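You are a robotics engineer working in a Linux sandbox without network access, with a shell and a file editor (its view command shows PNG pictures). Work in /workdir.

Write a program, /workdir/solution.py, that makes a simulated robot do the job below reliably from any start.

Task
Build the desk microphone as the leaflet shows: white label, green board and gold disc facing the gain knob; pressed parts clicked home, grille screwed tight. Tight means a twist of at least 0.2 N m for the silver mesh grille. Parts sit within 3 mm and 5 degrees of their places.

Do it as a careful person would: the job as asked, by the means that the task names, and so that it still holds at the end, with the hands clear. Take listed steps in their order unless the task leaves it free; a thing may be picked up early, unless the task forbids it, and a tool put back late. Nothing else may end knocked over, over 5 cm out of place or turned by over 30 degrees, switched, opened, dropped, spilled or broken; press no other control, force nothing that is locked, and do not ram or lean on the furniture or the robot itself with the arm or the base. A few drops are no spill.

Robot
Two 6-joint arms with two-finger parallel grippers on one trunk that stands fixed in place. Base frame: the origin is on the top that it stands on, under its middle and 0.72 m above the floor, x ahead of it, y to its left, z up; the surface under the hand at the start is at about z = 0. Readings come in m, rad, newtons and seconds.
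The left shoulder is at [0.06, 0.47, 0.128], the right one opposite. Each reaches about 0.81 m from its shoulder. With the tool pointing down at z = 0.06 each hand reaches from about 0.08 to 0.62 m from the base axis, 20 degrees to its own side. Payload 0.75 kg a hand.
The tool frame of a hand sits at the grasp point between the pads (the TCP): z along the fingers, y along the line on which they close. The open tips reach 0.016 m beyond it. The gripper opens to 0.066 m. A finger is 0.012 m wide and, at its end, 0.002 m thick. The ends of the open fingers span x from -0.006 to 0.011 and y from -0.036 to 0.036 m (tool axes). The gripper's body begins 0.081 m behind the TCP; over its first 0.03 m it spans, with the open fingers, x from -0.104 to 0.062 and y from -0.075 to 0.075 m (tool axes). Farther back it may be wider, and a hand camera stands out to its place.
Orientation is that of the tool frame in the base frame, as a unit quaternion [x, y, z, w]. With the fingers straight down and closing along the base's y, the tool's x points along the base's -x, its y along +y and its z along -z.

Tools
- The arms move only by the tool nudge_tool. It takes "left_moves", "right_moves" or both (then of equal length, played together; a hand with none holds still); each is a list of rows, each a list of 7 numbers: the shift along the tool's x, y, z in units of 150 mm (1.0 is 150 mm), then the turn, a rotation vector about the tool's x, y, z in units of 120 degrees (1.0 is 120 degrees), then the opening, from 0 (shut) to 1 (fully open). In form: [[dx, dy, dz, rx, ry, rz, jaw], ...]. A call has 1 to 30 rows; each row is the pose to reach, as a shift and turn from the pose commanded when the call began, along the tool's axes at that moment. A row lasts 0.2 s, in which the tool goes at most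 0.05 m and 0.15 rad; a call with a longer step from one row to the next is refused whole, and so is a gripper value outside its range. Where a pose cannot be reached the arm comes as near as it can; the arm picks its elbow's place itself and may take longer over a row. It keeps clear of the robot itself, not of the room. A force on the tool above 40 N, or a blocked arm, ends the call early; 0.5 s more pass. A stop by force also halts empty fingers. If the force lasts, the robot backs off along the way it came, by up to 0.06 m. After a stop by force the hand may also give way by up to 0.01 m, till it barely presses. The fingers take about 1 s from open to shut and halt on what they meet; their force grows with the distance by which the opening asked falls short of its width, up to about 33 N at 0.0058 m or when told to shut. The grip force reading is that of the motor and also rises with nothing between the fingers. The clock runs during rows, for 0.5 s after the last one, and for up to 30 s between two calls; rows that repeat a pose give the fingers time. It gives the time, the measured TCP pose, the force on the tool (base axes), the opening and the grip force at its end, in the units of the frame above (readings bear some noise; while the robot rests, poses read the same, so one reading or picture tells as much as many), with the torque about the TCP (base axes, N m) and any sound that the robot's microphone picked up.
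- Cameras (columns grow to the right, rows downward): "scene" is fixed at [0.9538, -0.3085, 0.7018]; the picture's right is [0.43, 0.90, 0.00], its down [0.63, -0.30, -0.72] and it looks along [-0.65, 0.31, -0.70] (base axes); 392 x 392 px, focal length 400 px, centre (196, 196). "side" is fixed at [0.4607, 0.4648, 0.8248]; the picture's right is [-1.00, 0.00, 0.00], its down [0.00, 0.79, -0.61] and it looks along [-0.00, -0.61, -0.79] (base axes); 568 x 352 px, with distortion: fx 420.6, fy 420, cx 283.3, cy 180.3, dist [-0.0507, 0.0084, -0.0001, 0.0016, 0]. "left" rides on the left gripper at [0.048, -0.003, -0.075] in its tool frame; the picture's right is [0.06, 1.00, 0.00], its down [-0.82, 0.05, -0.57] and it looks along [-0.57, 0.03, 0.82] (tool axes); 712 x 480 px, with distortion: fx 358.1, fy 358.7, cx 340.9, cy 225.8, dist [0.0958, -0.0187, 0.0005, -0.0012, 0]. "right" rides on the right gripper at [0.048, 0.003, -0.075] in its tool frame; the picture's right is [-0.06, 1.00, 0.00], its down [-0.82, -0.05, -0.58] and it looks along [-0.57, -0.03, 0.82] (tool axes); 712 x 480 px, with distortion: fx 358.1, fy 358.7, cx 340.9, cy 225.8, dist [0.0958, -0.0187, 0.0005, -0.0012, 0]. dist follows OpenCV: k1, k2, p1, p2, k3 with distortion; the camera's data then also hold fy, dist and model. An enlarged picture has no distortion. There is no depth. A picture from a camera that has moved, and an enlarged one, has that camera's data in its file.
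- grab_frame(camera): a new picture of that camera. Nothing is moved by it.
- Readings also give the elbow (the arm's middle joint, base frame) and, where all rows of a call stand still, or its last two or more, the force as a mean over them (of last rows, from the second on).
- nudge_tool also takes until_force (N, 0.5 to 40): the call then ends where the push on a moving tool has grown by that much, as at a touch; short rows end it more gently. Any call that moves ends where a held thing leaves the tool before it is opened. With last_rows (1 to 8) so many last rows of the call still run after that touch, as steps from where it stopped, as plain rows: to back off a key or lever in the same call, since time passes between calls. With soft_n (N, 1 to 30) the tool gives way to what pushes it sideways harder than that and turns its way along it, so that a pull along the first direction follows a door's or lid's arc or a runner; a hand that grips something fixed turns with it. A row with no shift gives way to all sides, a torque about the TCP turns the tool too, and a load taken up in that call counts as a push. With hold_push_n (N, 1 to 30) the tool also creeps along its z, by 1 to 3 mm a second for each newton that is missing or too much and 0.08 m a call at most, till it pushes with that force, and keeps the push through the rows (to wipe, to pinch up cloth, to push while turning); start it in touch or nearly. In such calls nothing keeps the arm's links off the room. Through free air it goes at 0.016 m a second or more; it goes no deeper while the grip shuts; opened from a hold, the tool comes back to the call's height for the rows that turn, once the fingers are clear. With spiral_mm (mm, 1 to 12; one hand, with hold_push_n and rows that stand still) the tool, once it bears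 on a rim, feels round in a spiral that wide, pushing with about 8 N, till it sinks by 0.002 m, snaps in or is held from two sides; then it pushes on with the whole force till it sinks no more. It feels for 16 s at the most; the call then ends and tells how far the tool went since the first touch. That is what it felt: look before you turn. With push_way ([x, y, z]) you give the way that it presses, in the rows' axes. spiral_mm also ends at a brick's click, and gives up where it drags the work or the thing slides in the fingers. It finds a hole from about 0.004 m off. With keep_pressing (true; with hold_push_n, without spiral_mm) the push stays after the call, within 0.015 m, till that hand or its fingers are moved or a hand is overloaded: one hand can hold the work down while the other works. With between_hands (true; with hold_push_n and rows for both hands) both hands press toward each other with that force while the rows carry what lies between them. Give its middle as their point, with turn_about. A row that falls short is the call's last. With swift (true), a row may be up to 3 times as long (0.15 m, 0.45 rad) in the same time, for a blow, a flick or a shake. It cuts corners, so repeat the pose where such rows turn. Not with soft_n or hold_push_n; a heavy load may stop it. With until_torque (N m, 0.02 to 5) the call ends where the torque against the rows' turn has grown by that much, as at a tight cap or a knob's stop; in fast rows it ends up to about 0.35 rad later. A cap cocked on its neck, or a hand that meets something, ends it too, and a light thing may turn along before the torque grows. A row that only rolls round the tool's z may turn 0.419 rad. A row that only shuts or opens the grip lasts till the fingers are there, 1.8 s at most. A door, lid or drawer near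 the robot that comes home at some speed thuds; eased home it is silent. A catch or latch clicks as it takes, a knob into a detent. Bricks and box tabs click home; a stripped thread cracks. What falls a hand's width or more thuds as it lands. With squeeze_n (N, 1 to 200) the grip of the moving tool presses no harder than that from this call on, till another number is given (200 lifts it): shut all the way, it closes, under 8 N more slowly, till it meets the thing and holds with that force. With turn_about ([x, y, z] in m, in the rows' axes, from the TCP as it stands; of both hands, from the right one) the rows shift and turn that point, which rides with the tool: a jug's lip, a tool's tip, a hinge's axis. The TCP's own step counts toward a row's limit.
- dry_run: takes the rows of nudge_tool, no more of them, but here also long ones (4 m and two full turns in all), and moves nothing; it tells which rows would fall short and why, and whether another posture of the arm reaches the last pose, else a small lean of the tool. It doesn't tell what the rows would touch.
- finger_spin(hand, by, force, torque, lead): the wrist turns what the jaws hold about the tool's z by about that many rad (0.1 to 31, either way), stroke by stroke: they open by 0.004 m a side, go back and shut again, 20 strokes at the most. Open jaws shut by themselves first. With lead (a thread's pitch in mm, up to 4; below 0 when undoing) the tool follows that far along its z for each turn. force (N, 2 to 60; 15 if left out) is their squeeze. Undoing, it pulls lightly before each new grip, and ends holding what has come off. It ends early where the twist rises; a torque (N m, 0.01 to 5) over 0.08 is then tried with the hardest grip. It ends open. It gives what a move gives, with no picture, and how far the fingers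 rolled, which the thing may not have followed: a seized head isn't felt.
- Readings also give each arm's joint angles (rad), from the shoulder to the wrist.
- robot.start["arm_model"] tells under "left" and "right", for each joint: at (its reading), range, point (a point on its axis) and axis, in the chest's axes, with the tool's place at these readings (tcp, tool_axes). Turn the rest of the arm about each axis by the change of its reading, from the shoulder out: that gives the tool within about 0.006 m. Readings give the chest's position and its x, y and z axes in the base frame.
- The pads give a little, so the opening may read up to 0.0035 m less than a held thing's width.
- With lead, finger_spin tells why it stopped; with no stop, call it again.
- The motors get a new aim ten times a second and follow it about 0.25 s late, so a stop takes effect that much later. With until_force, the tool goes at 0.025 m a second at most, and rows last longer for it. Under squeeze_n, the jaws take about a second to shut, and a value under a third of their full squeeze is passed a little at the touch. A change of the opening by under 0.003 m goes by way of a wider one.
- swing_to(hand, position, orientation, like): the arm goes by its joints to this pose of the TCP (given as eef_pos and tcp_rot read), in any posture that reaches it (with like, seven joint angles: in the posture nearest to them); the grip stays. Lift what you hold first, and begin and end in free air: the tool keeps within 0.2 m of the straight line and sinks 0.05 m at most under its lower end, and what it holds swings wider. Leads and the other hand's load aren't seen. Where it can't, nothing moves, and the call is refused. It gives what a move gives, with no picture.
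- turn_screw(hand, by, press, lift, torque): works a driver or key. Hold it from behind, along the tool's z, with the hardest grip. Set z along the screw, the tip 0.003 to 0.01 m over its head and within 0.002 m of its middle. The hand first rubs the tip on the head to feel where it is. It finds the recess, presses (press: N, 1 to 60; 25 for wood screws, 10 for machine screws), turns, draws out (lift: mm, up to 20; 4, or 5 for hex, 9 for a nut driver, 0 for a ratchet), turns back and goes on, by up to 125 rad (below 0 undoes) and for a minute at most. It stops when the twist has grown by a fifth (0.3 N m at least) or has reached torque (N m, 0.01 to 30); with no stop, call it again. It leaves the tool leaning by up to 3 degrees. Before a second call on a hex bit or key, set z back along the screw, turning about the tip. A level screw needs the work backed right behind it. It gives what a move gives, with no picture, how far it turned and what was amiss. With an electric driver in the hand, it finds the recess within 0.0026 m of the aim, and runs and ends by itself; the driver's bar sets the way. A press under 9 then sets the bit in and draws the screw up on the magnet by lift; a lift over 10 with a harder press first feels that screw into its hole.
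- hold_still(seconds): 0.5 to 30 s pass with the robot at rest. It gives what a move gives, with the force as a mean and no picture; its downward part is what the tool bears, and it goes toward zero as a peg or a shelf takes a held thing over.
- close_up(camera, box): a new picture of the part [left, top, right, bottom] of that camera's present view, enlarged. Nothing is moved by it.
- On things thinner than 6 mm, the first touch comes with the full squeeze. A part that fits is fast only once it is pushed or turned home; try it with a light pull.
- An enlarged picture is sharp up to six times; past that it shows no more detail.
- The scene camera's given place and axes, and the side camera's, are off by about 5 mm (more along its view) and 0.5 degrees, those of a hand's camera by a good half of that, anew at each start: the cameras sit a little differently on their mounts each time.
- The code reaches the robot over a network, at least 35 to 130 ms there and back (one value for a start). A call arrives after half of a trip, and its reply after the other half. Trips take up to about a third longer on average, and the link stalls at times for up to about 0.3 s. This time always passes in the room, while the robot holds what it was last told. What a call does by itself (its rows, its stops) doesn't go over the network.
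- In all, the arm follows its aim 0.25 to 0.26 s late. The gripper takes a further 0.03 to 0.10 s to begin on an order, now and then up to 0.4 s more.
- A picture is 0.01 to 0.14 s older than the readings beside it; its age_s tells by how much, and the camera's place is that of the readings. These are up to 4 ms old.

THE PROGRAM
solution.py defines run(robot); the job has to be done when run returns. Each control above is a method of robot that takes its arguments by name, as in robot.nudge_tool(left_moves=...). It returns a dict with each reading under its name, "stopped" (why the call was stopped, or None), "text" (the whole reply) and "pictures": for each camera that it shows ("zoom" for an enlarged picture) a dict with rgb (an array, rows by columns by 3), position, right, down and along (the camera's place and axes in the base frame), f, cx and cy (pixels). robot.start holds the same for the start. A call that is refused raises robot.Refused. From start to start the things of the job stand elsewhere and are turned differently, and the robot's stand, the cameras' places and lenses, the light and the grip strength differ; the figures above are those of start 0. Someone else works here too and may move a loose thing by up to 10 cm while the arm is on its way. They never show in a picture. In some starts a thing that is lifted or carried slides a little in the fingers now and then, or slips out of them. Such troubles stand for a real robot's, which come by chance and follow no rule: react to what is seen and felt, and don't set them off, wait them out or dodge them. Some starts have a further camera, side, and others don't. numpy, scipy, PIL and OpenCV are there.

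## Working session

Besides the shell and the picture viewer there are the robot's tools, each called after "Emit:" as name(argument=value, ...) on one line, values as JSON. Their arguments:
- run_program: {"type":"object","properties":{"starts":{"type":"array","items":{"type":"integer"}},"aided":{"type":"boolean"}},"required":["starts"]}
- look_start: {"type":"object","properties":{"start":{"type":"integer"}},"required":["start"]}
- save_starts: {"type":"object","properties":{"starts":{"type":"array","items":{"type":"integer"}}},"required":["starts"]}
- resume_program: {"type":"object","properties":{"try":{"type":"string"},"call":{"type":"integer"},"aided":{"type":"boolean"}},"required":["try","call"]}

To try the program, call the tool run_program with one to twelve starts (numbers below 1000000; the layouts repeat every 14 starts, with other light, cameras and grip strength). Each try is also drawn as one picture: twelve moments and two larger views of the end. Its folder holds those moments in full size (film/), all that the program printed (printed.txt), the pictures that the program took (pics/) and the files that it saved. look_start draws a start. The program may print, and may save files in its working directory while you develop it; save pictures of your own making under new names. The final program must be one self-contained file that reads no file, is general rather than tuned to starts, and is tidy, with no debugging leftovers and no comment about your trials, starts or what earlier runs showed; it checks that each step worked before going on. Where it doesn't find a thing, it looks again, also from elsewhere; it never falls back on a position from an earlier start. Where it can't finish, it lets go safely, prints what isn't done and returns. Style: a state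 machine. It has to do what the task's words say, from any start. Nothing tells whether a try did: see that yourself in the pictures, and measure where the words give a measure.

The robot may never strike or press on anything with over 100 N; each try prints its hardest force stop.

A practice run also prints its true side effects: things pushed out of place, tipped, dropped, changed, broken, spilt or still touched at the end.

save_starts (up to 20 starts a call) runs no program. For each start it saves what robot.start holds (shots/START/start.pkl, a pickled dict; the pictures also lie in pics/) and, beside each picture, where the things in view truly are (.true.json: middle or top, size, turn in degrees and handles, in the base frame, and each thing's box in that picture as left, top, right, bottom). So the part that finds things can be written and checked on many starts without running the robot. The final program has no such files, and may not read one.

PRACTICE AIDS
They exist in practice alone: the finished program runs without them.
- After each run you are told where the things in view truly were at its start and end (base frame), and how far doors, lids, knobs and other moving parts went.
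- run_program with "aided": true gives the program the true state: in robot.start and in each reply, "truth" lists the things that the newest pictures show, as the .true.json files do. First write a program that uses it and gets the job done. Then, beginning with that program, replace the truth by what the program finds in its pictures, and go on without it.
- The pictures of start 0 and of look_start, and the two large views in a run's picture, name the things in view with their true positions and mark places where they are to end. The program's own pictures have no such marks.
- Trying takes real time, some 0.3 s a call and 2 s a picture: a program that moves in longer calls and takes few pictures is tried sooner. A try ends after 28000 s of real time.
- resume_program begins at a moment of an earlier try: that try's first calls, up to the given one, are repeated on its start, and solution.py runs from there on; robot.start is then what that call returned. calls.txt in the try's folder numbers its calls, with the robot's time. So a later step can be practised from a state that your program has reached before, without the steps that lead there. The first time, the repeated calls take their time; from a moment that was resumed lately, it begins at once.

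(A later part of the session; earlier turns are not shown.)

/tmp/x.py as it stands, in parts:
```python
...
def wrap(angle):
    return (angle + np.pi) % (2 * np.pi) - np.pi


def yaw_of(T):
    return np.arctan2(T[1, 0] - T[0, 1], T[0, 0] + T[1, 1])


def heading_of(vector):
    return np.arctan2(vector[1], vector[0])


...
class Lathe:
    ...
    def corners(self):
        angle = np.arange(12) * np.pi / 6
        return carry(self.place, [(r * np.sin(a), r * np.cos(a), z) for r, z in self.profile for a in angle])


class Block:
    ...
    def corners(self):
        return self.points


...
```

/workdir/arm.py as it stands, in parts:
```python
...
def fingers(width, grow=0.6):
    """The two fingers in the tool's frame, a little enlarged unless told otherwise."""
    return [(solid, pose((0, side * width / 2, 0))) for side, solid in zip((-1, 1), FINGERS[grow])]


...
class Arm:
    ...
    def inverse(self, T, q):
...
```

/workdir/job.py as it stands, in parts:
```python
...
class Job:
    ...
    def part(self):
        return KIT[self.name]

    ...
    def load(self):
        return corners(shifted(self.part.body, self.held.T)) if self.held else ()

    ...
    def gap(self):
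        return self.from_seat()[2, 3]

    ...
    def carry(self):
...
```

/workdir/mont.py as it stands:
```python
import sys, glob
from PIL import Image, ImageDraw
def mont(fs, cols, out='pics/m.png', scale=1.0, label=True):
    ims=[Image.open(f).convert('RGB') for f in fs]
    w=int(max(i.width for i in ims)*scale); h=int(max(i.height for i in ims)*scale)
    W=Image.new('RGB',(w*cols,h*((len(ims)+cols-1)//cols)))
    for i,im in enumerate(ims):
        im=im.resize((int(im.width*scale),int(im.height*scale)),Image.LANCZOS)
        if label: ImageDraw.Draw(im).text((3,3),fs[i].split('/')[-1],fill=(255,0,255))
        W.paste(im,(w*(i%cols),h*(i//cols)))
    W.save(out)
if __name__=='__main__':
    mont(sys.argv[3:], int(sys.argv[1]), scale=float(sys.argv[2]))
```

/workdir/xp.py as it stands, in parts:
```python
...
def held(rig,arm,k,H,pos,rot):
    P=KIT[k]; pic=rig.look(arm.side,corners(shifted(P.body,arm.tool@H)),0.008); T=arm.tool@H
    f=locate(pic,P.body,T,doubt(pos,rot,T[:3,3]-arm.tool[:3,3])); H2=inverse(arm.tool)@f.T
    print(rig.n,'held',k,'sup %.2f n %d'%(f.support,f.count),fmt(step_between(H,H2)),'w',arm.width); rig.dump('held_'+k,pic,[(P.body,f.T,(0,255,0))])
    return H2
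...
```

Emit:
run_program(starts=[100,101,102,103,104,105,106,107,108,109,110,111], aided=true)

```text
start 100: the program ran to its end; ended at 666 s after 419 calls; force stops 0; side effects: none; picture: runs/045_start100/film.png
truly, at the start (base frame, m): microphone desk stand middle [0.361, -0.073, 0.037], turned 135.0 degrees; blue body tube middle [0.584, -0.182, 0.032], turned 135.0 degrees; gold trim ring middle [0.318, 0.082, 0.012], turned 135.0 degrees; red foam windscreen middle [0.25, 0.149, 0.036], turned 135.0 degrees; orange gain knob middle [0.509, -0.108, 0.014], turned 135.0 degrees; black shock mount middle [0.446, -0.186, 0.023], turned 135.0 degrees; microphone chassis middle [0.513, -0.253, 0.056], turned 135.0 degrees; gold microphone capsule middle [0.247, 0.011, 0.027], turned 135.0 degrees; silver mesh grille middle [0.18, 0.078, 0.036], turned 135.0 degrees; leaflet middle [0.218, -0.3, 0.133], turned 138.0 degrees; microphone kit board middle [0.389, -0.045, 0.004], turned 135.0 degrees; orange t-shirt middle [0.573, -0.514, 0.028], its own corners (two of the hem, then the upper outer ends) [[0.684, -0.469, 0.002], [0.53, -0.476, 0.001], [0.558, -0.475, 0.017], [0.657, -0.544, 0.001]], the middle of its top edge [0.509, -0.546, 0.006], 21% lying open
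truly, at the end (base frame, m): microphone desk stand middle [0.359, -0.073, 0.037], turned 134.0 degrees; blue body tube middle [0.359, -0.073, 0.124], turned -155.0 degrees; gold trim ring middle [0.36, -0.073, 0.154], turned -126.0 degrees; red foam windscreen middle [0.36, -0.074, 0.198], turned -94.0 degrees; orange gain knob middle [0.388, -0.045, 0.033], turned 131.0 degrees; black shock mount middle [0.359, -0.073, 0.073], turned 135.0 degrees; microphone chassis middle [0.359, -0.073, 0.126], turned 135.0 degrees; gold microphone capsule middle [0.359, -0.073, 0.187], turned 134.0 degrees; silver mesh grille middle [0.359, -0.073, 0.188], turned 23.0 degrees; leaflet middle [0.218, -0.3, 0.133], turned 138.0 degrees; orange t-shirt middle [0.573, -0.514, 0.028], its own corners (two of the hem, then the upper outer ends) [[0.684, -0.469, 0.002], [0.53, -0.476, 0.001], [0.558, -0.475, 0.017], [0.657, -0.544, 0.001]], the middle of its top edge [0.509, -0.546, 0.006], 21% lying open
The gain knob is 1.1 mm beside and 1.7 mm above its place, and leans 1.1 degrees.
The gain knob is in place.
The shock mount is 0.4 mm beside and 0.9 mm above its place, and leans 0.1 degrees.
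The shock mount is in place.
The chassis is 0.0 mm beside and 0.4 mm above its place, and leans 0.2 degrees.
The chassis is in place.
Setback: the body tube has shifted
The body tube is 0.5 mm beside and -0.2 mm above its place, and leans 0.4 degrees.
The body tube is in place.
The trim ring is 0.3 mm beside and -0.2 mm above its place, and leans 0.1 degrees.
The trim ring is in place.
The capsule is 0.4 mm beside and 0.4 mm above its place, and leans 0.6 degrees.
The capsule is in place.
The mesh grille is 0.4 mm beside and 2.6 mm above its place, and leans 0.5 degrees.
The twist reads 0.44 N m.
The mesh grille is 0.9 mm beside and -0.9 mm above its place, and leans 0.5 degrees.
The mesh grille is in place.
The foam windscreen is 0.4 mm beside and 0.7 mm above its place, and leans 1.3 degrees.
The foam windscreen is in place.
The microphone is built.
calls 419 sim 666 real 1407

start 101: the simulator could not run this start; take another

start 102: the program ran to its end; ended at 657 s after 452 calls; force stops 0; side effects: none; picture: runs/045_start102/film.png
truly, at the start (base frame, m): microphone desk stand middle [0.374, -0.082, 0.037], turned 137.0 degrees; blue body tube middle [0.601, -0.182, 0.032], turned 137.0 degrees; gold trim ring middle [0.325, 0.071, 0.012], turned 137.0 degrees; red foam windscreen middle [0.255, 0.136, 0.036], turned 137.0 degrees; orange gain knob middle [0.524, -0.111, 0.014], turned 137.0 degrees; black shock mount middle [0.463, -0.192, 0.023], turned 137.0 degrees; microphone chassis middle [0.533, -0.256, 0.056], turned 137.0 degrees; gold microphone capsule middle [0.257, -0.002, 0.027], turned 137.0 degrees; silver mesh grille middle [0.187, 0.062, 0.036], turned 137.0 degrees; leaflet middle [0.247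, -0.323, 0.133], turned 138.0 degrees; orange t-shirt middle [0.573, -0.514, 0.028], its own corners (two of the hem, then the upper outer ends) [[0.684, -0.469, 0.002], [0.53, -0.476, 0.001], [0.558, -0.475, 0.017], [0.657, -0.544, 0.001]], the middle of its top edge [0.509, -0.546, 0.006], 21% lying open; microphone kit board middle [0.401, -0.053, 0.004], turned 137.0 degrees
truly, at the end (base frame, m): microphone desk stand middle [0.371, -0.083, 0.037], turned 133.0 degrees; blue body tube middle [0.371, -0.084, 0.124], turned 73.0 degrees; gold trim ring middle [0.371, -0.084, 0.154], turned -139.0 degrees; red foam windscreen middle [0.372, -0.083, 0.198], turned -103.0 degrees; orange gain knob middle [0.401, -0.056, 0.032], turned 139.0 degrees; black shock mount middle [0.371, -0.083, 0.073], turned 133.0 degrees; microphone chassis middle [0.371, -0.083, 0.126], turned 133.0 degrees; gold microphone capsule middle [0.371, -0.083, 0.187], turned 133.0 degrees; silver mesh grille middle [0.371, -0.083, 0.188], turned -25.0 degrees; leaflet middle [0.247, -0.323, 0.133], turned 138.0 degrees; orange t-shirt middle [0.573, -0.514, 0.028], its own corners (two of the hem, then the upper outer ends) [[0.684, -0.469, 0.002], [0.53, -0.476, 0.001], [0.558, -0.475, 0.017], [0.657, -0.544, 0.001]], the middle of its top edge [0.509, -0.546, 0.006], 21% lying open
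Setback: the gain knob doesn't go home
The gain knob is 1.0 mm beside and 1.3 mm above its place, and leans 1.0 degrees.
Setback: the gain knob isn't home
The gain knob is 0.5 mm beside and 0.2 mm above its place, and leans 0.9 degrees.
The gain knob is in place.
The shock mount is 0.3 mm beside and 0.9 mm above its place, and leans 0.3 degrees.
The shock mount is in place.
The chassis is 0.1 mm beside and 0.4 mm above its place, and leans 0.1 degrees.
The chassis is in place.
The body tube is 0.4 mm beside and -0.0 mm above its place, and leans 0.1 degrees.
The body tube is in place.
The trim ring is 0.4 mm beside and 0.4 mm above its place, and leans 0.1 degrees.
The trim ring is in place.
The capsule is 0.3 mm beside and 0.8 mm above its place, and leans 0.6 degrees.
The capsule is in place.
The mesh grille is 1.0 mm beside and 2.4 mm above its place, and leans 0.6 degrees.
The twist reads 0.43 N m.
The mesh grille is 1.0 mm beside and -0.9 mm above its place, and leans 0.2 degrees.
The mesh grille is in place.
The foam windscreen is 0.9 mm beside and 0.6 mm above its place, and leans 0.7 degrees.
The foam windscreen is in place.
The microphone is built.
calls 452 sim 657 real 1388

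start 103: the simulator could not run this start; take another

start 104: the program ran to its end; ended at 694 s after 462 calls; force stops 0; side effects: none; picture: runs/045_start104/film.png
truly, at the start (base frame, m): microphone desk stand middle [0.293, 0.001, 0.037], turned 44.0 degrees; blue body tube middle [0.18, -0.22, 0.032], turned 44.0 degrees; gold trim ring middle [0.449, 0.041, 0.012], turned 44.0 degrees; red foam windscreen middle [0.518, 0.107, 0.036], turned 44.0 degrees; orange gain knob middle [0.255, -0.147, 0.014], turned 44.0 degrees; black shock mount middle [0.179, -0.082, 0.023], turned 44.0 degrees; microphone chassis middle [0.11, -0.148, 0.056], turned 44.0 degrees; gold microphone capsule middle [0.38, 0.113, 0.027], turned 44.0 degrees; silver mesh grille middle [0.448, 0.179, 0.036], turned 44.0 degrees; leaflet middle [0.168, 0.271, 0.133], turned 38.0 degrees; microphone kit board middle [0.321, -0.028, 0.004], turned 44.0 degrees
truly, at the end (base frame, m): microphone desk stand middle [0.292, -0.001, 0.037], turned 43.0 degrees; blue body tube middle [0.292, -0.001, 0.124], turned -177.0 degrees; gold trim ring middle [0.292, -0.001, 0.154], turned 43.0 degrees; red foam windscreen middle [0.293, -0.001, 0.198], turned 64.0 degrees; orange gain knob middle [0.32, -0.03, 0.032], turned -43.0 degrees; black shock mount middle [0.292, -0.001, 0.073], turned 44.0 degrees; microphone chassis middle [0.292, -0.001, 0.126], turned 42.0 degrees; gold microphone capsule middle [0.292, -0.001, 0.187], turned 44.0 degrees; silver mesh grille middle [0.292, -0.001, 0.188], turned -72.0 degrees; folded purple t-shirt middle [0.502, 0.461, 0.031], turned 46.0 degrees; teal t-shirt middle [0.341, 0.633, 0.028], its own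 corners (two of the hem, then the upper outer ends) [[0.296, 0.744, 0.002], [0.303, 0.589, 0.001], [0.302, 0.618, 0.017], [0.371, 0.717, 0.001]], the middle of its top edge [0.374, 0.568, 0.006], 21% lying open; folded purple t-shirt middle [0.503, 0.453, 0.01], turned 44.0 degrees; leaflet middle [0.168, 0.271, 0.133], turned 38.0 degrees
Setback: the camera has lost the gain knob
Setback: the gain knob isn't where it was
The gain knob is 1.8 mm beside and 1.2 mm above its place, and leans 1.8 degrees.
The gain knob is in place.
The shock mount is 0.3 mm beside and 0.8 mm above its place, and leans 0.2 degrees.
The shock mount is in place.
The chassis is 0.2 mm beside and 0.4 mm above its place, and leans 0.2 degrees.
The chassis is in place.
The body tube is 0.3 mm beside and -0.1 mm above its place, and leans 0.3 degrees.
The body tube is in place.
The trim ring is 0.1 mm beside and 0.1 mm above its place, and leans 0.1 degrees.
The trim ring is in place.
The capsule is 0.6 mm beside and 0.5 mm above its place, and leans 0.9 degrees.
The capsule is in place.
The mesh grille is 0.6 mm beside and 2.9 mm above its place, and leans 0.4 degrees.
The twist reads 0.43 N m.
The mesh grille is 1.0 mm beside and -1.0 mm above its place, and leans 0.1 degrees.
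The mesh grille is in place.
The foam windscreen is 0.5 mm beside and 0.5 mm above its place, and leans 0.5 degrees.
The foam windscreen is in place.
The microphone is built.
calls 462 sim 694 real 1372

start 105: the program ran to its end; ended at 769 s after 558 calls; force stops 0; side effects: none; picture: runs/045_start105/film.png
truly, at the start (base frame, m): microphone desk stand middle [0.374, -0.068, 0.037], turned 134.0 degrees; blue body tube middle [0.595, -0.181, 0.032], turned 134.0 degrees; gold trim ring middle [0.334, 0.088, 0.012], turned 134.0 degrees; red foam windscreen middle [0.268, 0.156, 0.036], turned 134.0 degrees; orange gain knob middle [0.522, -0.106, 0.014], turned 134.0 degrees; black shock mount middle [0.457, -0.183, 0.023], turned 134.0 degrees; microphone chassis middle [0.523, -0.251, 0.056], turned 134.0 degrees; gold microphone capsule middle [0.262, 0.018, 0.027], turned 134.0 degrees; silver mesh grille middle [0.196, 0.087, 0.036], turned 134.0 degrees; leaflet middle [0.181, -0.266, 0.133], turned 137.0 degrees; microphone kit board middle [0.402, -0.04, 0.004], turned 134.0 degrees
truly, at the end (base frame, m): microphone desk stand middle [0.372, -0.07, 0.037], turned 134.0 degrees; blue body tube middle [0.372, -0.069, 0.124], turned 163.0 degrees; gold trim ring middle [0.372, -0.07, 0.154], turned -135.0 degrees; red foam windscreen middle [0.372, -0.07, 0.198], turned 5.0 degrees; orange gain knob middle [0.401, -0.042, 0.032], turned 148.0 degrees; black shock mount middle [0.372, -0.07, 0.073], turned 134.0 degrees; microphone chassis middle [0.372, -0.07, 0.126], turned 134.0 degrees; gold microphone capsule middle [0.372, -0.07, 0.187], turned 134.0 degrees; silver mesh grille middle [0.372, -0.07,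 0.188], turned 73.0 degrees; leaflet middle [0.181, -0.266, 0.133], turned 137.0 degrees; orange t-shirt middle [0.573, -0.514, 0.028], its own corners (two of the hem, then the upper outer ends) [[0.684, -0.469, 0.002], [0.53, -0.476, 0.001], [0.558, -0.475, 0.017], [0.657, -0.544, 0.001]], the middle of its top edge [0.509, -0.546, 0.006], 21% lying open
Setback: the gain knob keeps catching on a rim
Setback: the gain knob keeps catching on a rim
The gain knob is 0.5 mm beside and 0.1 mm above its place, and leans 0.7 degrees.
The gain knob is in place.
The shock mount is 0.5 mm beside and 0.9 mm above its place, and leans 0.1 degrees.
The shock mount is in place.
The chassis is 0.0 mm beside and 0.4 mm above its place, and leans 0.1 degrees.
The chassis is in place.
The body tube is 0.7 mm beside and 0.0 mm above its place, and leans 0.1 degrees.
The body tube is in place.
The trim ring is 0.4 mm beside and -0.0 mm above its place, and leans 0.3 degrees.
The trim ring is in place.
The capsule is 0.4 mm beside and 0.5 mm above its place, and leans 0.6 degrees.
The capsule is in place.
The mesh grille is 0.5 mm beside and 2.9 mm above its place, and leans 0.3 degrees.
The twist reads 0.44 N m.
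The mesh grille is 0.9 mm beside and -0.3 mm above its place, and leans 0.3 degrees.
The mesh grille is in place.
The foam windscreen is 0.1 mm beside and 0.4 mm above its place, and leans 0.7 degrees.
The foam windscreen is in place.
The microphone is built.
calls 558 sim 769 real 1608

start 106: the program ran to its end; ended at 628 s after 420 calls; force stops 0; side effects: none; picture: runs/045_start106/film.png
truly, at the start (base frame, m): microphone desk stand middle [0.364, -0.072, 0.037], turned 134.0 degrees; blue body tube middle [0.586, -0.185, 0.032], turned 134.0 degrees; gold trim ring middle [0.324, 0.084, 0.012], turned 134.0 degrees; red foam windscreen middle [0.257, 0.152, 0.036], turned 134.0 degrees; orange gain knob middle [0.512, -0.109, 0.014], turned 134.0 degrees; black shock mount middle [0.448, -0.186, 0.023], turned 134.0 degrees; microphone chassis middle [0.514, -0.254, 0.056], turned 134.0 degrees; gold microphone capsule middle [0.252, 0.014, 0.027], turned 134.0 degrees; silver mesh grille middle [0.186, 0.082, 0.036], turned 134.0 degrees; leaflet middle [0.166, -0.277, 0.133], turned 149.0 degrees; microphone kit board middle [0.393, -0.044, 0.004], turned 134.0 degrees
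truly, at the end (base frame, m): microphone desk stand middle [0.363, -0.073, 0.037], turned 134.0 degrees; blue body tube middle [0.363, -0.073, 0.124], turned 64.0 degrees; gold trim ring middle [0.364, -0.073, 0.154], turned -135.0 degrees; red foam windscreen middle [0.364, -0.074, 0.198], turned -92.0 degrees; orange gain knob middle [0.392, -0.046, 0.033], turned 134.0 degrees; black shock mount middle [0.363, -0.073, 0.073], turned 134.0 degrees; microphone chassis middle [0.363, -0.073, 0.126], turned 134.0 degrees; gold microphone capsule middle [0.363, -0.073, 0.187], turned 133.0 degrees; silver mesh grille middle [0.363, -0.073, 0.188], turned 69.0 degrees; leaflet middle [0.166, -0.277, 0.133], turned 149.0 degrees; orange t-shirt middle [0.573, -0.514, 0.028], its own corners (two of the hem, then the upper outer ends) [[0.684, -0.469, 0.002], [0.53, -0.476, 0.001], [0.558, -0.475, 0.017], [0.657, -0.544, 0.001]], the middle of its top edge [0.509, -0.546, 0.006], 21% lying open
Setback: the gain knob doesn't go home
The gain knob is 1.1 mm beside and 1.5 mm above its place, and leans 0.6 degrees.
Setback: the gain knob isn't home
The gain knob is 1.0 mm beside and 1.4 mm above its place, and leans 0.7 degrees.
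The gain knob is in place.
The shock mount is 0.5 mm beside and 0.9 mm above its place, and leans 0.1 degrees.
The shock mount is in place.
The chassis is 0.1 mm beside and 0.4 mm above its place, and leans 0.2 degrees.
The chassis is in place.
The body tube is 0.5 mm beside and -0.2 mm above its place, and leans 0.4 degrees.
The body tube is in place.
The trim ring is 0.3 mm beside and 0.0 mm above its place, and leans 0.1 degrees.
The trim ring is in place.
The capsule is 0.3 mm beside and 0.6 mm above its place, and leans 0.7 degrees.
The capsule is in place.
The mesh grille is 0.9 mm beside and 2.0 mm above its place, and leans 0.7 degrees.
The twist reads 0.51 N m.
The mesh grille is 1.0 mm beside and -1.1 mm above its place, and leans 0.5 degrees.
The mesh grille is in place.
The foam windscreen is 0.4 mm beside and 0.6 mm above its place, and leans 0.5 degrees.
The foam windscreen is in place.
The microphone is built.
calls 420 sim 628 real 1277

start 107: the program ran to its end; ended at 650 s after 431 calls; force stops 0; side effects: none; picture: runs/045_start107/film.png
truly, at the start (base frame, m): microphone desk stand middle [0.298, 0.011, 0.037], turned 45.0 degrees; blue body tube middle [0.187, -0.211, 0.032], turned 45.0 degrees; gold trim ring middle [0.453, 0.053, 0.012], turned 45.0 degrees; red foam windscreen middle [0.521, 0.12, 0.036], turned 45.0 degrees; orange gain knob middle [0.261, -0.137, 0.014], turned 45.0 degrees; black shock mount middle [0.184, -0.073, 0.023], turned 45.0 degrees; microphone chassis middle [0.117, -0.14, 0.056], turned 45.0 degrees; gold microphone capsule middle [0.383, 0.124, 0.027], turned 45.0 degrees; silver mesh grille middle [0.45, 0.191, 0.036], turned 45.0 degrees; microphone kit board middle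 [0.326, -0.017, 0.004], turned 45.0 degrees; leaflet middle [0.164, 0.267, 0.133], turned 34.0 degrees; folded purple t-shirt middle [0.502, 0.461, 0.031], turned 46.0 degrees; folded purple t-shirt middle [0.503, 0.453, 0.01], turned 44.0 degrees
truly, at the end (base frame, m): microphone desk stand middle [0.296, 0.012, 0.037], turned 44.0 degrees; blue body tube middle [0.297, 0.012, 0.124], turned -105.0 degrees; gold trim ring middle [0.296, 0.012, 0.154], turned 51.0 degrees; red foam windscreen middle [0.297, 0.012, 0.198], turned 26.0 degrees; orange gain knob middle [0.324, -0.017, 0.032], turned -70.0 degrees; black shock mount middle [0.296, 0.012, 0.073], turned 44.0 degrees; microphone chassis middle [0.296, 0.012, 0.126], turned 44.0 degrees; gold microphone capsule middle [0.296, 0.012, 0.187], turned 44.0 degrees; silver mesh grille middle [0.296, 0.012, 0.188], turned -58.0 degrees; folded purple t-shirt middle [0.502, 0.461, 0.031], turned 46.0 degrees; teal t-shirt middle [0.341, 0.633, 0.028], its own corners (two of the hem, then the upper outer ends) [[0.296, 0.744, 0.002], [0.303, 0.589, 0.001], [0.302, 0.618, 0.017], [0.371, 0.717, 0.001]], the middle of its top edge [0.374, 0.568, 0.006], 21% lying open; folded purple t-shirt middle [0.503, 0.453, 0.01], turned 44.0 degrees; leaflet middle [0.164, 0.267, 0.133], turned 34.0 degrees
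The gain knob is 1.7 mm beside and 1.2 mm above its place, and leans 2.0 degrees.
The gain knob is in place.
The shock mount is 0.2 mm beside and 0.9 mm above its place, and leans 0.2 degrees.
The shock mount is in place.
The chassis is 0.2 mm beside and 0.5 mm above its place, and leans 0.3 degrees.
The chassis is in place.
The body tube is 0.7 mm beside and -0.0 mm above its place, and leans 0.1 degrees.
The body tube is in place.
The trim ring is 0.4 mm beside and 0.4 mm above its place, and leans 0.0 degrees.
The trim ring is in place.
The capsule is 0.3 mm beside and 0.2 mm above its place, and leans 0.4 degrees.
The capsule is in place.
The mesh grille is 0.4 mm beside and 2.8 mm above its place, and leans 0.7 degrees.
The twist reads 0.52 N m.
The mesh grille is 1.1 mm beside and -1.1 mm above its place, and leans 0.4 degrees.
The mesh grille is in place.
The foam windscreen is 0.4 mm beside and 0.6 mm above its place, and leans 0.8 degrees.
The foam windscreen is in place.
The microphone is built.
calls 431 sim 650 real 1311

start 108: the program ran to its end; ended at 652 s after 409 calls; force stops 0; side effects: none; picture: runs/045_start108/film.png
truly, at the start (base frame, m): microphone desk stand middle [0.295, 0.008, 0.037], turned 44.0 degrees; blue body tube middle [0.183, -0.214, 0.032], turned 44.0 degrees; gold trim ring middle [0.451, 0.048, 0.012], turned 44.0 degrees; red foam windscreen middle [0.519, 0.115, 0.036], turned 44.0 degrees; orange gain knob middle [0.258, -0.14, 0.014], turned 44.0 degrees; black shock mount middle [0.181, -0.076, 0.023], turned 44.0 degrees; microphone chassis middle [0.113, -0.142, 0.056], turned 44.0 degrees; gold microphone capsule middle [0.381, 0.12, 0.027], turned 44.0 degrees; silver mesh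 grille middle [0.45, 0.186, 0.036], turned 44.0 degrees; leaflet middle [0.165, 0.26, 0.133], turned 36.0 degrees; microphone kit board middle [0.323, -0.021, 0.004], turned 44.0 degrees; folded purple t-shirt middle [0.502, 0.461, 0.031], turned 46.0 degrees; folded purple t-shirt middle [0.503, 0.453, 0.01], turned 44.0 degrees
truly, at the end (base frame, m): microphone desk stand middle [0.296, 0.01, 0.037], turned 45.0 degrees; blue body tube middle [0.296, 0.01, 0.124], turned -155.0 degrees; gold trim ring middle [0.295, 0.01, 0.154], turned 44.0 degrees; red foam windscreen middle [0.296, 0.01, 0.198], turned 64.0 degrees; orange gain knob middle [0.324, -0.018, 0.032], turned -95.0 degrees; black shock mount middle [0.296, 0.01, 0.073], turned 45.0 degrees; microphone chassis middle [0.296, 0.01, 0.126], turned 45.0 degrees; gold microphone capsule middle [0.296, 0.01, 0.187], turned 45.0 degrees; silver mesh grille middle [0.296, 0.01, 0.188], turned -59.0 degrees; folded purple t-shirt middle [0.502, 0.461, 0.031], turned 46.0 degrees; teal t-shirt middle [0.341, 0.633, 0.028], its own corners (two of the hem, then the upper outer ends) [[0.296, 0.744, 0.002], [0.303, 0.59, 0.001], [0.302, 0.618, 0.017], [0.371, 0.717, 0.001]], the middle of its top edge [0.373, 0.569, 0.006], 21% lying open; folded purple t-shirt middle [0.503, 0.453, 0.01], turned 44.0 degrees; leaflet middle [0.165, 0.26, 0.133], turned 36.0 degrees
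The gain knob is 1.6 mm beside and 1.4 mm above its place, and leans 1.9 degrees.
The gain knob is in place.
The shock mount is 0.3 mm beside and 0.9 mm above its place, and leans 0.2 degrees.
The shock mount is in place.
The chassis is 0.1 mm beside and 0.3 mm above its place, and leans 0.3 degrees.
The chassis is in place.
The body tube is 0.3 mm beside and -0.2 mm above its place, and leans 0.3 degrees.
The body tube is in place.
The trim ring is 0.5 mm beside and 0.1 mm above its place, and leans 0.2 degrees.
The trim ring is in place.
The capsule is 0.8 mm beside and 0.5 mm above its place, and leans 0.7 degrees.
The capsule is in place.
The mesh grille is 0.4 mm beside and 3.1 mm above its place, and leans 0.7 degrees.
The twist reads 0.47 N m.
The mesh grille is 1.2 mm beside and -0.8 mm above its place, and leans 0.4 degrees.
The mesh grille is in place.
The foam windscreen is 0.2 mm beside and 0.7 mm above its place, and leans 0.6 degrees.
The foam windscreen is in place.
The microphone is built.
calls 409 sim 652 real 1312

start 109: the program ran to its end; ended at 722 s after 485 calls; force stops 0; side effects: none; picture: runs/045_start109/film.png
truly, at the start (base frame, m): microphone desk stand middle [0.351, -0.066, 0.037], turned 135.0 degrees; blue body tube middle [0.573, -0.178, 0.032], turned 135.0 degrees; gold trim ring middle [0.31, 0.089, 0.012], turned 135.0 degrees; red foam windscreen middle [0.243, 0.157, 0.036], turned 135.0 degrees; orange gain knob middle [0.499, -0.103, 0.014], turned 135.0 degrees; black shock mount middle [0.435, -0.18, 0.023], turned 135.0 degrees; microphone chassis middle [0.502, -0.248, 0.056], turned 135.0 degrees; gold microphone capsule middle [0.239, 0.019, 0.027], turned 135.0 degrees; silver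 mesh grille middle [0.172, 0.087, 0.036], turned 135.0 degrees; leaflet middle [0.23, -0.315, 0.133], turned 138.0 degrees; microphone kit board middle [0.38, -0.038, 0.004], turned 135.0 degrees
truly, at the end (base frame, m): microphone desk stand middle [0.349, -0.068, 0.037], turned 134.0 degrees; blue body tube middle [0.349, -0.068, 0.124], turned 62.0 degrees; gold trim ring middle [0.349, -0.068, 0.154], turned -146.0 degrees; red foam windscreen middle [0.349, -0.068, 0.198], turned -99.0 degrees; orange gain knob middle [0.378, -0.04, 0.032], turned 136.0 degrees; black shock mount middle [0.349, -0.068, 0.073], turned 134.0 degrees; microphone chassis middle [0.349, -0.068, 0.126], turned 134.0 degrees; gold microphone capsule middle [0.349, -0.068, 0.187], turned 133.0 degrees; silver mesh grille middle [0.349, -0.068, 0.188], turned 27.0 degrees; leaflet middle [0.23, -0.315, 0.133], turned 138.0 degrees; orange t-shirt middle [0.573, -0.514, 0.028], its own corners (two of the hem, then the upper outer ends) [[0.684, -0.469, 0.002], [0.53, -0.476, 0.001], [0.558, -0.475, 0.017], [0.657, -0.544, 0.001]], the middle of its top edge [0.509, -0.546, 0.006], 21% lying open
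Setback: the gain knob doesn't go home
The gain knob is 0.6 mm beside and 1.5 mm above its place, and leans 1.1 degrees.
Setback: the gain knob isn't home
The gain knob is 0.6 mm beside and 0.2 mm above its place, and leans 1.2 degrees.
The gain knob is in place.
The shock mount is 0.3 mm beside and 1.0 mm above its place, and leans 0.1 degrees.
The shock mount is in place.
The chassis is 0.1 mm beside and 0.3 mm above its place, and leans 0.2 degrees.
The chassis is in place.
The body tube is 0.6 mm beside and -0.2 mm above its place, and leans 0.3 degrees.
The body tube is in place.
The trim ring is 0.9 mm beside and 0.4 mm above its place, and leans 0.3 degrees.
The trim ring is in place.
The capsule is 0.4 mm beside and -0.1 mm above its place, and leans 0.2 degrees.
The capsule is in place.
Setback: the mesh grille isn't where it was
The mesh grille is 0.6 mm beside and 2.4 mm above its place, and leans 0.5 degrees.
The twist reads 0.44 N m.
The mesh grille is 1.3 mm beside and -1.5 mm above its place, and leans 0.5 degrees.
The mesh grille is in place.
The foam windscreen is 0.2 mm beside and 0.6 mm above its place, and leans 0.5 degrees.
The foam windscreen is in place.
The microphone is built.
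calls 485 sim 722 real 1494

start 110: the simulator could not run this start; take another

start 111: the program ran to its end; ended at 682 s after 474 calls; force stops 0; side effects: none; picture: runs/045_start111/film.png
truly, at the start (base frame, m): microphone desk stand middle [0.274, -0.014, 0.037], turned 48.0 degrees; blue body tube middle [0.174, -0.241, 0.032], turned 48.0 degrees; gold trim ring middle [0.427, 0.035, 0.012], turned 48.0 degrees; red foam windscreen middle [0.492, 0.105, 0.036], turned 48.0 degrees; orange gain knob middle [0.245, -0.164, 0.014], turned 48.0 degrees; black shock mount middle [0.165, -0.104, 0.023], turned 48.0 degrees; microphone chassis middle [0.101, -0.174, 0.056], turned 48.0 degrees; gold microphone capsule middle [0.354, 0.103, 0.027], turned 48.0 degrees; silver mesh grille middle [0.418, 0.173, 0.036], turned 48.0 degrees; leaflet middle [0.153, 0.237, 0.133], turned 48.0 degrees; microphone kit board middle [0.303, -0.041, 0.004], turned 48.0 degrees; folded purple t-shirt middle [0.502, 0.461, 0.031], turned 46.0 degrees; folded purple t-shirt middle [0.503, 0.453, 0.01], turned 44.0 degrees
truly, at the end (base frame, m): microphone desk stand middle [0.273, -0.015, 0.037], turned 47.0 degrees; blue body tube middle [0.272, -0.015, 0.124], turned -83.0 degrees; gold trim ring middle [0.273, -0.015, 0.154], turned 36.0 degrees; red foam windscreen middle [0.273, -0.015, 0.198], turned 17.0 degrees; orange gain knob middle [0.302, -0.042, 0.032], turned -66.0 degrees; black shock mount middle [0.273, -0.015, 0.073], turned 47.0 degrees; microphone chassis middle [0.273, -0.015, 0.126], turned 46.0 degrees; gold microphone capsule middle [0.273, -0.015, 0.187], turned 47.0 degrees; silver mesh grille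 middle [0.273, -0.015, 0.188], turned -54.0 degrees; folded purple t-shirt middle [0.502, 0.461, 0.031], turned 46.0 degrees; teal t-shirt middle [0.341, 0.633, 0.028], its own corners (two of the hem, then the upper outer ends) [[0.296, 0.744, 0.002], [0.303, 0.589, 0.001], [0.302, 0.618, 0.017], [0.371, 0.717, 0.001]], the middle of its top edge [0.374, 0.568, 0.006], 21% lying open; folded purple t-shirt middle [0.503, 0.453, 0.01], turned 44.0 degrees; leaflet middle [0.153, 0.237, 0.133], turned 48.0 degrees
The gain knob is 1.6 mm beside and 1.4 mm above its place, and leans 1.8 degrees.
The gain knob is in place.
The shock mount is 0.5 mm beside and 1.1 mm above its place, and leans 0.1 degrees.
The shock mount is in place.
The chassis is 0.1 mm beside and 0.5 mm above its place, and leans 0.4 degrees.
The chassis is in place.
The body tube is 0.5 mm beside and -0.3 mm above its place, and leans 0.5 degrees.
The body tube is in place.
The trim ring is 0.5 mm beside and 0.1 mm above its place, and leans 0.5 degrees.
The trim ring is in place.
The capsule is 0.8 mm beside and 0.1 mm above its place, and leans 0.5 degrees.
The capsule is in place.
The mesh grille is 1.2 mm beside and 2.4 mm above its place, and leans 0.8 degrees.
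The twist reads 0.43 N m.
The mesh grille is 0.8 mm beside and -1.0 mm above its place, and leans 0.2 degrees.
The mesh grille is in place.
The foam windscreen is 0.2 mm beside and 0.2 mm above its place, and leans 0.7 degrees.
The foam windscreen is in place.
The microphone is built.
calls 474 sim 682 real 1374
```

```bash
cd /workdir; for s in 100 102 104 105 106 107 108 109 111; do echo "$s snaps: $(grep -c 'heard: snap' runs/045_start$s/log.txt) reach: $(grep -c 'out of reach' runs/045_start$s/log.txt) other: $(grep SAID runs/045_start$s/log.txt | grep -v 'heard: snap\|torque grew' | cut -c1-170 | head -3)"; done; for s in 100 106; do echo == $s; awk '/STATE carry/{f=1} /STATE advance/{exit} f' runs/045_start$s/log.txt | grep -v "refit_held\|  measure" | cut -c1-150; done
```

```text
100 snaps: 4 reach: 0 other:       SAID 65 heard: pop
102 snaps: 4 reach: 0 other: 
104 snaps: 4 reach: 0 other: 
105 snaps: 4 reach: 0 other: 
106 snaps: 4 reach: 0 other:       SAID 94 heard: pop
107 snaps: 4 reach: 0 other: 
108 snaps: 4 reach: 0 other: 
109 snaps: 4 reach: 0 other: 
111 snaps: 4 reach: 0 other: 
== 100
40 t39 STATE carry ['knob'] right
    43 discover s0.65 n208 d -1.2 0.9 0.2 0.1 -0.5 -0.3
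    45 measure s0.62 n425 d -0.2 1.2 -0.1 0.0 0.1 0.5
  REL -3.3 -2.2 14.3 -1.1 0.2 0.0 c0 F [2. 1. 1.] w 0.017 true z 14 xy [-4. -2.] tilt 1
45 t46 STATE align ['knob'] right
    50 measure s0.61 n371 d 0.0 -0.1 -0.0 0.0 -0.0 0.1
  REL 0.6 -0.3 13.3 -0.7 -0.8 0.0 c0 F [ 1.  1. -1.] w 0.017 true z 13 xy [ 1. -0.] tilt 1
50 t51 STATE enter ['knob'] right
    52 measure s0.54 n302 d -0.1 -0.2 -0.0 -0.0 -0.1 0.2
  REL -0.2 0.6 3.7 0.0 -0.1 0.0 c0 F [-2. -5.  2.] w 0.017 true z 3 xy [0. 0.] tilt 1
52 t54 STATE press ['knob'] right
    54 measure s0.56 n299 d -0.1 0.3 0.1 -0.0 0.0 0.1
  REL -0.5 0.3 2.1 0.4 0.1 -0.0 c0 F [-3. -5.  4.] w 0.017 true z 2 xy [0. 0.] tilt 1
    56 measure s0.55 n299 d -0.3 -0.3 0.1 0.0 -0.0 0.1
  REL -0.4 -0.4 1.6 0.1 0.2 -0.0 c0 F [ 6.  8. 13.] w 0.0168 true z 1 xy [ 1. -0.] tilt 0
    58 measure s0.54 n299 d 0.1 0.2 0.1 -0.0 0.0 0.1
  REL -0.3 -0.3 1.4 0.3 0.3 -0.0 c0 F [ 6. 10. 17.] w 0.0168 true z 1 xy [ 1. -0.] tilt 1
    60 measure s0.54 n301 d -0.3 -0.3 -0.1 0.0 -0.0 0.0
  REL -0.2 -0.3 1.3 0.2 0.4 -0.0 c0 F [ 6. 10. 23.] w 0.0168 true z 1 xy [ 0. -1.] tilt 1
    62 measure s0.55 n300 d -0.0 -0.1 0.4 -0.0 -0.0 0.0
  REL -0.1 -0.4 1.0 0.2 0.5 -0.0 c0 F [10. 14. 26.] w 0.0168 true z 1 xy [ 0. -1.] tilt 1
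      SAID 63 heard: snap
    64 measure s0.54 n301 d -0.1 -0.3 -0.4 0.0 -0.0 0.1
  REL -0.2 -0.2 0.7 0.4 0.7 -0.0 c0 F [ 9. 14. 31.] w 0.0168 true z 0 xy [-1. -0.] tilt 1
64 t66 STATE release ['knob'] right
      SAID 65 heard: pop
67 t72 STATE inspect ['knob'] right
    69 discover s0.75 n308 d 0.6 -0.6 0.1 0.0 -0.3 0.1
    70 sight_on_stand s0.68 n373 d -0.0 -0.1 0.1 0.0 -0.0 -0.0
    70 sight_on_stand s0.62 n139 d -1.1 0.2 1.7 1.0 -0.2 0.0
    70 sight_on_stand s0.63 n140 d -1.8 -0.1 2.3 1.0 0.0 0.0
== 106
45 t40 STATE carry ['knob'] right
    48 discover s0.63 n248 d 0.2 -0.3 -1.9 -0.0 -0.1 0.3
    50 measure s0.64 n410 d -0.2 0.1 0.2 0.1 0.1 -0.0
  REL -0.1 -2.3 14.1 -1.1 -0.1 0.0 c0 F [-3. -7.  0.] w 0.0165 true z 13 xy [-1. -2.] tilt 1
50 t46 STATE align ['knob'] right
    53 measure s0.63 n392 d 0.0 -0.0 0.3 0.0 0.0 -0.0
  REL 0.3 -0.8 13.2 -0.7 -0.4 0.0 c0 F [-1. -3.  1.] w 0.0165 true z 13 xy [-0. -0.] tilt 1
53 t49 STATE enter ['knob'] right
    55 measure s0.54 n327 d -0.0 -0.1 -0.3 0.0 0.1 0.1
  REL 0.3 -0.7 6.4 -0.2 -0.6 0.0 c0 F [-4. -6.  3.] w 0.0165 true z 6 xy [-0. -0.] tilt 1
    57 measure s0.54 n315 d 0.1 0.4 0.1 -0.0 -0.1 0.1
  REL -0.2 0.7 4.5 0.3 -0.4 0.0 c0 F [-0.  0.  2.] w 0.0165 true z 4 xy [-1.  0.] tilt 1
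    59 measure s0.53 n312 d -0.2 -0.2 -0.1 0.0 -0.0 0.1
  REL -0.5 0.5 3.7 0.2 0.1 -0.0 c0 F [ 1. -0.  8.] w 0.0165 true z 3 xy [-1.  0.] tilt 1
59 t55 STATE press ['knob'] right
    61 measure s0.53 n310 d -0.2 -0.1 -0.2 -0.2 0.0 0.0
  REL -0.6 -0.1 2.8 0.4 0.4 -0.0 c0 F [-3. -6.  9.] w 0.0165 true z 2 xy [-1.  0.] tilt 1
    63 measure s0.55 n310 d -0.1 -0.0 0.1 0.2 -0.1 0.0
  REL -0.4 -0.5 2.3 0.2 0.3 -0.0 c0 F [ 6. 10.  9.] w 0.0165 true z 2 xy [-0. -0.] tilt 0
    65 measure s0.53 n313 d -0.1 0.0 -0.0 -0.0 0.1 0.1
  REL -0.1 -0.4 2.4 0.2 0.2 -0.0 c0 F [ 4.  7. 12.] w 0.0165 true z 2 xy [ 1. -1.] tilt 0
    67 measure s0.56 n315 d 0.1 0.0 -0.3 0.0 -0.0 0.0
  REL 0.0 -0.3 2.3 0.2 0.3 -0.0 c0 F [ 3.  6. 16.] w 0.0165 true z 2 xy [ 1. -1.] tilt 0
    69 measure s0.54 n313 d -0.1 -0.1 0.1 0.0 -0.0 -0.0
  REL -0.1 -0.3 1.8 0.4 0.1 -0.0 c0 F [ 8. 12. 21.] w 0.0165 true z 1 xy [ 1. -1.] tilt 1
    71 measure s0.55 n313 d -0.2 -0.2 0.0 0.0 0.0 0.1
  REL -0.2 -0.4 1.5 0.4 0.5 -0.0 c0 F [ 5.  6. 25.] w 0.0165 true z 1 xy [ 1. -1.] tilt 0
  SETBACK the gain knob doesn't go home
71 t66 STATE recover ['knob'] right
71 t66 STATE release ['knob'] right
74 t72 STATE inspect ['knob'] right
    76 discover s0.73 n318 d -0.1 -0.7 -0.6 -0.0 -0.1 -0.6
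    77 sight_on_stand s0.69 n392 d -0.3 -0.0 0.3 -0.0 -0.0 -0.0
    77 sight_on_stand s0.58 n142 d -1.0 0.4 1.5 0.5 -0.4 0.0
    77 sight_on_stand s0.59 n143 d -1.9 -0.0 2.2 0.3 -0.1 0.0
  SETBACK the gain knob isn't home
77 t74 STATE regrip ['knob'] right
    79 follow_up s0.47 n303 d -1.3 -0.6 1.2 0.0 0.4 0.0
    81 follow_up s0.49 n316 d 0.6 0.1 -0.6 -0.2 0.2 0.0
    87 follow_up s0.46 n326 d 0.2 -0.1 -0.2 -0.0 -0.1 -0.0
    89 measure s0.53 n317 d -0.0 -0.2 0.4 0.0 -0.1 0.1
  REL 0.2 0.5 1.5 -0.2 -0.7 0.0 c0 F [-2. -4.  2.] w 0.0167 true z 1 xy [-0. -0.] tilt 1
89 t86 STATE press ['knob'] right
    91 measure s0.55 n315 d -0.0 -0.1 -0.0 -0.0 0.0 -0.1
  REL 0.3 0.4 1.2 -0.2 0.2 0.0 c0 F [-2. -3.  8.] w 0.0167 true z 1 xy [-0. -0.] tilt 0
      SAID 92 heard: snap
    93 measure s0.55 n315 d -0.2 -0.1 -0.1 0.1 0.0 -0.1
  REL 0.5 0.5 0.6 0.2 0.5 -0.0 c0 F [ 3.  2. 12.] w 0.0165 true z 0 xy [1. 0.] tilt 0
93 t90 STATE release ['knob'] right
      SAID 94 heard: pop
96 t96 STATE inspect ['knob'] right
    98 discover s0.73 n317 d -0.1 -0.1 -0.5 0.0 -0.1 0.1
    99 sight_on_stand s0.69 n385 d -0.4 -0.1 0.3 -0.0 -0.0 -0.0
    99 sight_on_stand s0.60 n138 d -1.0 0.2 1.4 0.6 -0.4 0.0
    99 sight_on_stand s0.61 n139 d -1.8 -0.2 2.0 0.3 -0.1 0.0
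```

```bash
cd /workdir; grep -l "heard: pop" runs/*/log.txt; grep -ho "heard:.*" runs/*/log.txt | sort | uniq -c | sort -rn | head; python3 mont.py 3 0.6 runs/045_start106/o/{0050_*measure,0059_*refit_held,0071_*refit_held,0089_*refit_held,0093_*refit_held}.jpg runs/045_start107/o/006[0-9]_*refit_held.jpg | head -1; python3 - <<'E'
import pickle,glob
from job import *
import devrun
for s in (100,102,105,106,109,104,107,108,111):
  for f in sorted(glob.glob('runs/045_start%d/st/*.pkl'%s)):
    j,st,g=pickle.load(open(f,'rb'))
    if j.name!='knob': break
    if st=='press':
        a=j.arm; T=a.tool; S=j.seat.T@inverse(j.part.seat); tips=carry(inverse(S)@T,corners(fingers(a.width,0)))
        print(s,f[-8:],'q',np.degrees(a.q).round(0),'head %.0f'%np.degrees(wrap(heading_of(-T[:3,0])-yaw_of(S))),'tilt %.0f'%np.degrees(np.arccos(-T[2,2])),'pad h %.1f'%(carry(inverse(j.held.T),PAD)[2]/MM),'padxy',(carry(inverse(j.held.T),PAD)[:2]/MM).round(1),'gap %.1f'%(j.gap()/MM),'lowest',(tips[tips[:,2].argmin()]/MM).round(1))
E
```

```text
runs/036_start12/log.txt
runs/045_start100/log.txt
runs/045_start106/log.txt
    125 heard: snap
      3 heard: pop
      2 heard: thud, thud
      1 heard: thud | stopped in row 12 (right hand): the held thing left the tool; the commanded pose is now the measured one
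100 0052.pkl q [ 58.  28.  89. -25.  43.  49.] head -111 tilt 28 pad h 7.6 padxy [-0.1 -0.6] gap 3.7 lowest [  9.8 -41.   23.4]
102 0080.pkl q [ 55.  27.  92. -18.  38.  40.] head -110 tilt 27 pad h 6.7 padxy [0.1 0.6] gap 3.8 lowest [ -8.3 -33.1  22.7]
102 0108.pkl q [ 55.  26.  94. -17.  36.  36.] head -104 tilt 27 pad h 7.0 padxy [0.3 1.5] gap 1.2 lowest [  9.3 -37.7  20.3]
105 0204.pkl q [ 50.  28.  90.   8.  36. -20.] head -73 tilt 27 pad h 6.5 padxy [0.1 1.3] gap 3.5 lowest [-10.9 -39.7  22.1]
106 0059.pkl q [ 57.  27.  91. -21.  39.  50.] head -111 tilt 28 pad h 7.3 padxy [ 0. -0.] gap 3.7 lowest [ -8.5 -33.6  23. ]
106 0089.pkl q [ 57.  27.  93. -23.  37.  49.] head -108 tilt 29 pad h 9.0 padxy [-0.2 -0.6] gap 1.5 lowest [ 10.  -40.7  22.6]
109 0055.pkl q [ 58.  28.  90. -21.  43.  47.] head -109 tilt 28 pad h 8.3 padxy [0.2 0.9] gap 3.9 lowest [ -8.2 -33.2  24.2]
109 0083.pkl q [ 57.  27.  92. -20.  41.  41.] head -104 tilt 28 pad h 8.1 padxy [-0.1  0.1] gap 1.0 lowest [  9.8 -39.4  21.2]
104 0086.pkl q [ 53.  29.  85.  21.  56. -75.] head 71 tilt 19 pad h 7.9 padxy [ 0.4 -0.1] gap 1.4 lowest [-11.2 -41.6  21.8]
107 0063.pkl q [ 53.  34.  76.  18.  65. -70.] head 70 tilt 19 pad h 7.6 padxy [-0. -0.] gap 3.3 lowest [  7.7 -47.4  23.4]
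108 0060.pkl q [ 52.  32.  79.  21.  63. -69.] head 71 tilt 18 pad h 7.7 padxy [0.8 0.4] gap 3.9 lowest [  7.1 -48.3  24.1]
111 0084.pkl q [ 54.  33.  80.  18.  69. -97.] head 98 tilt 18 pad h 6.5 padxy [-1.5 -0.9] gap 3.9 lowest [-10.3 -44.   23. ]
```

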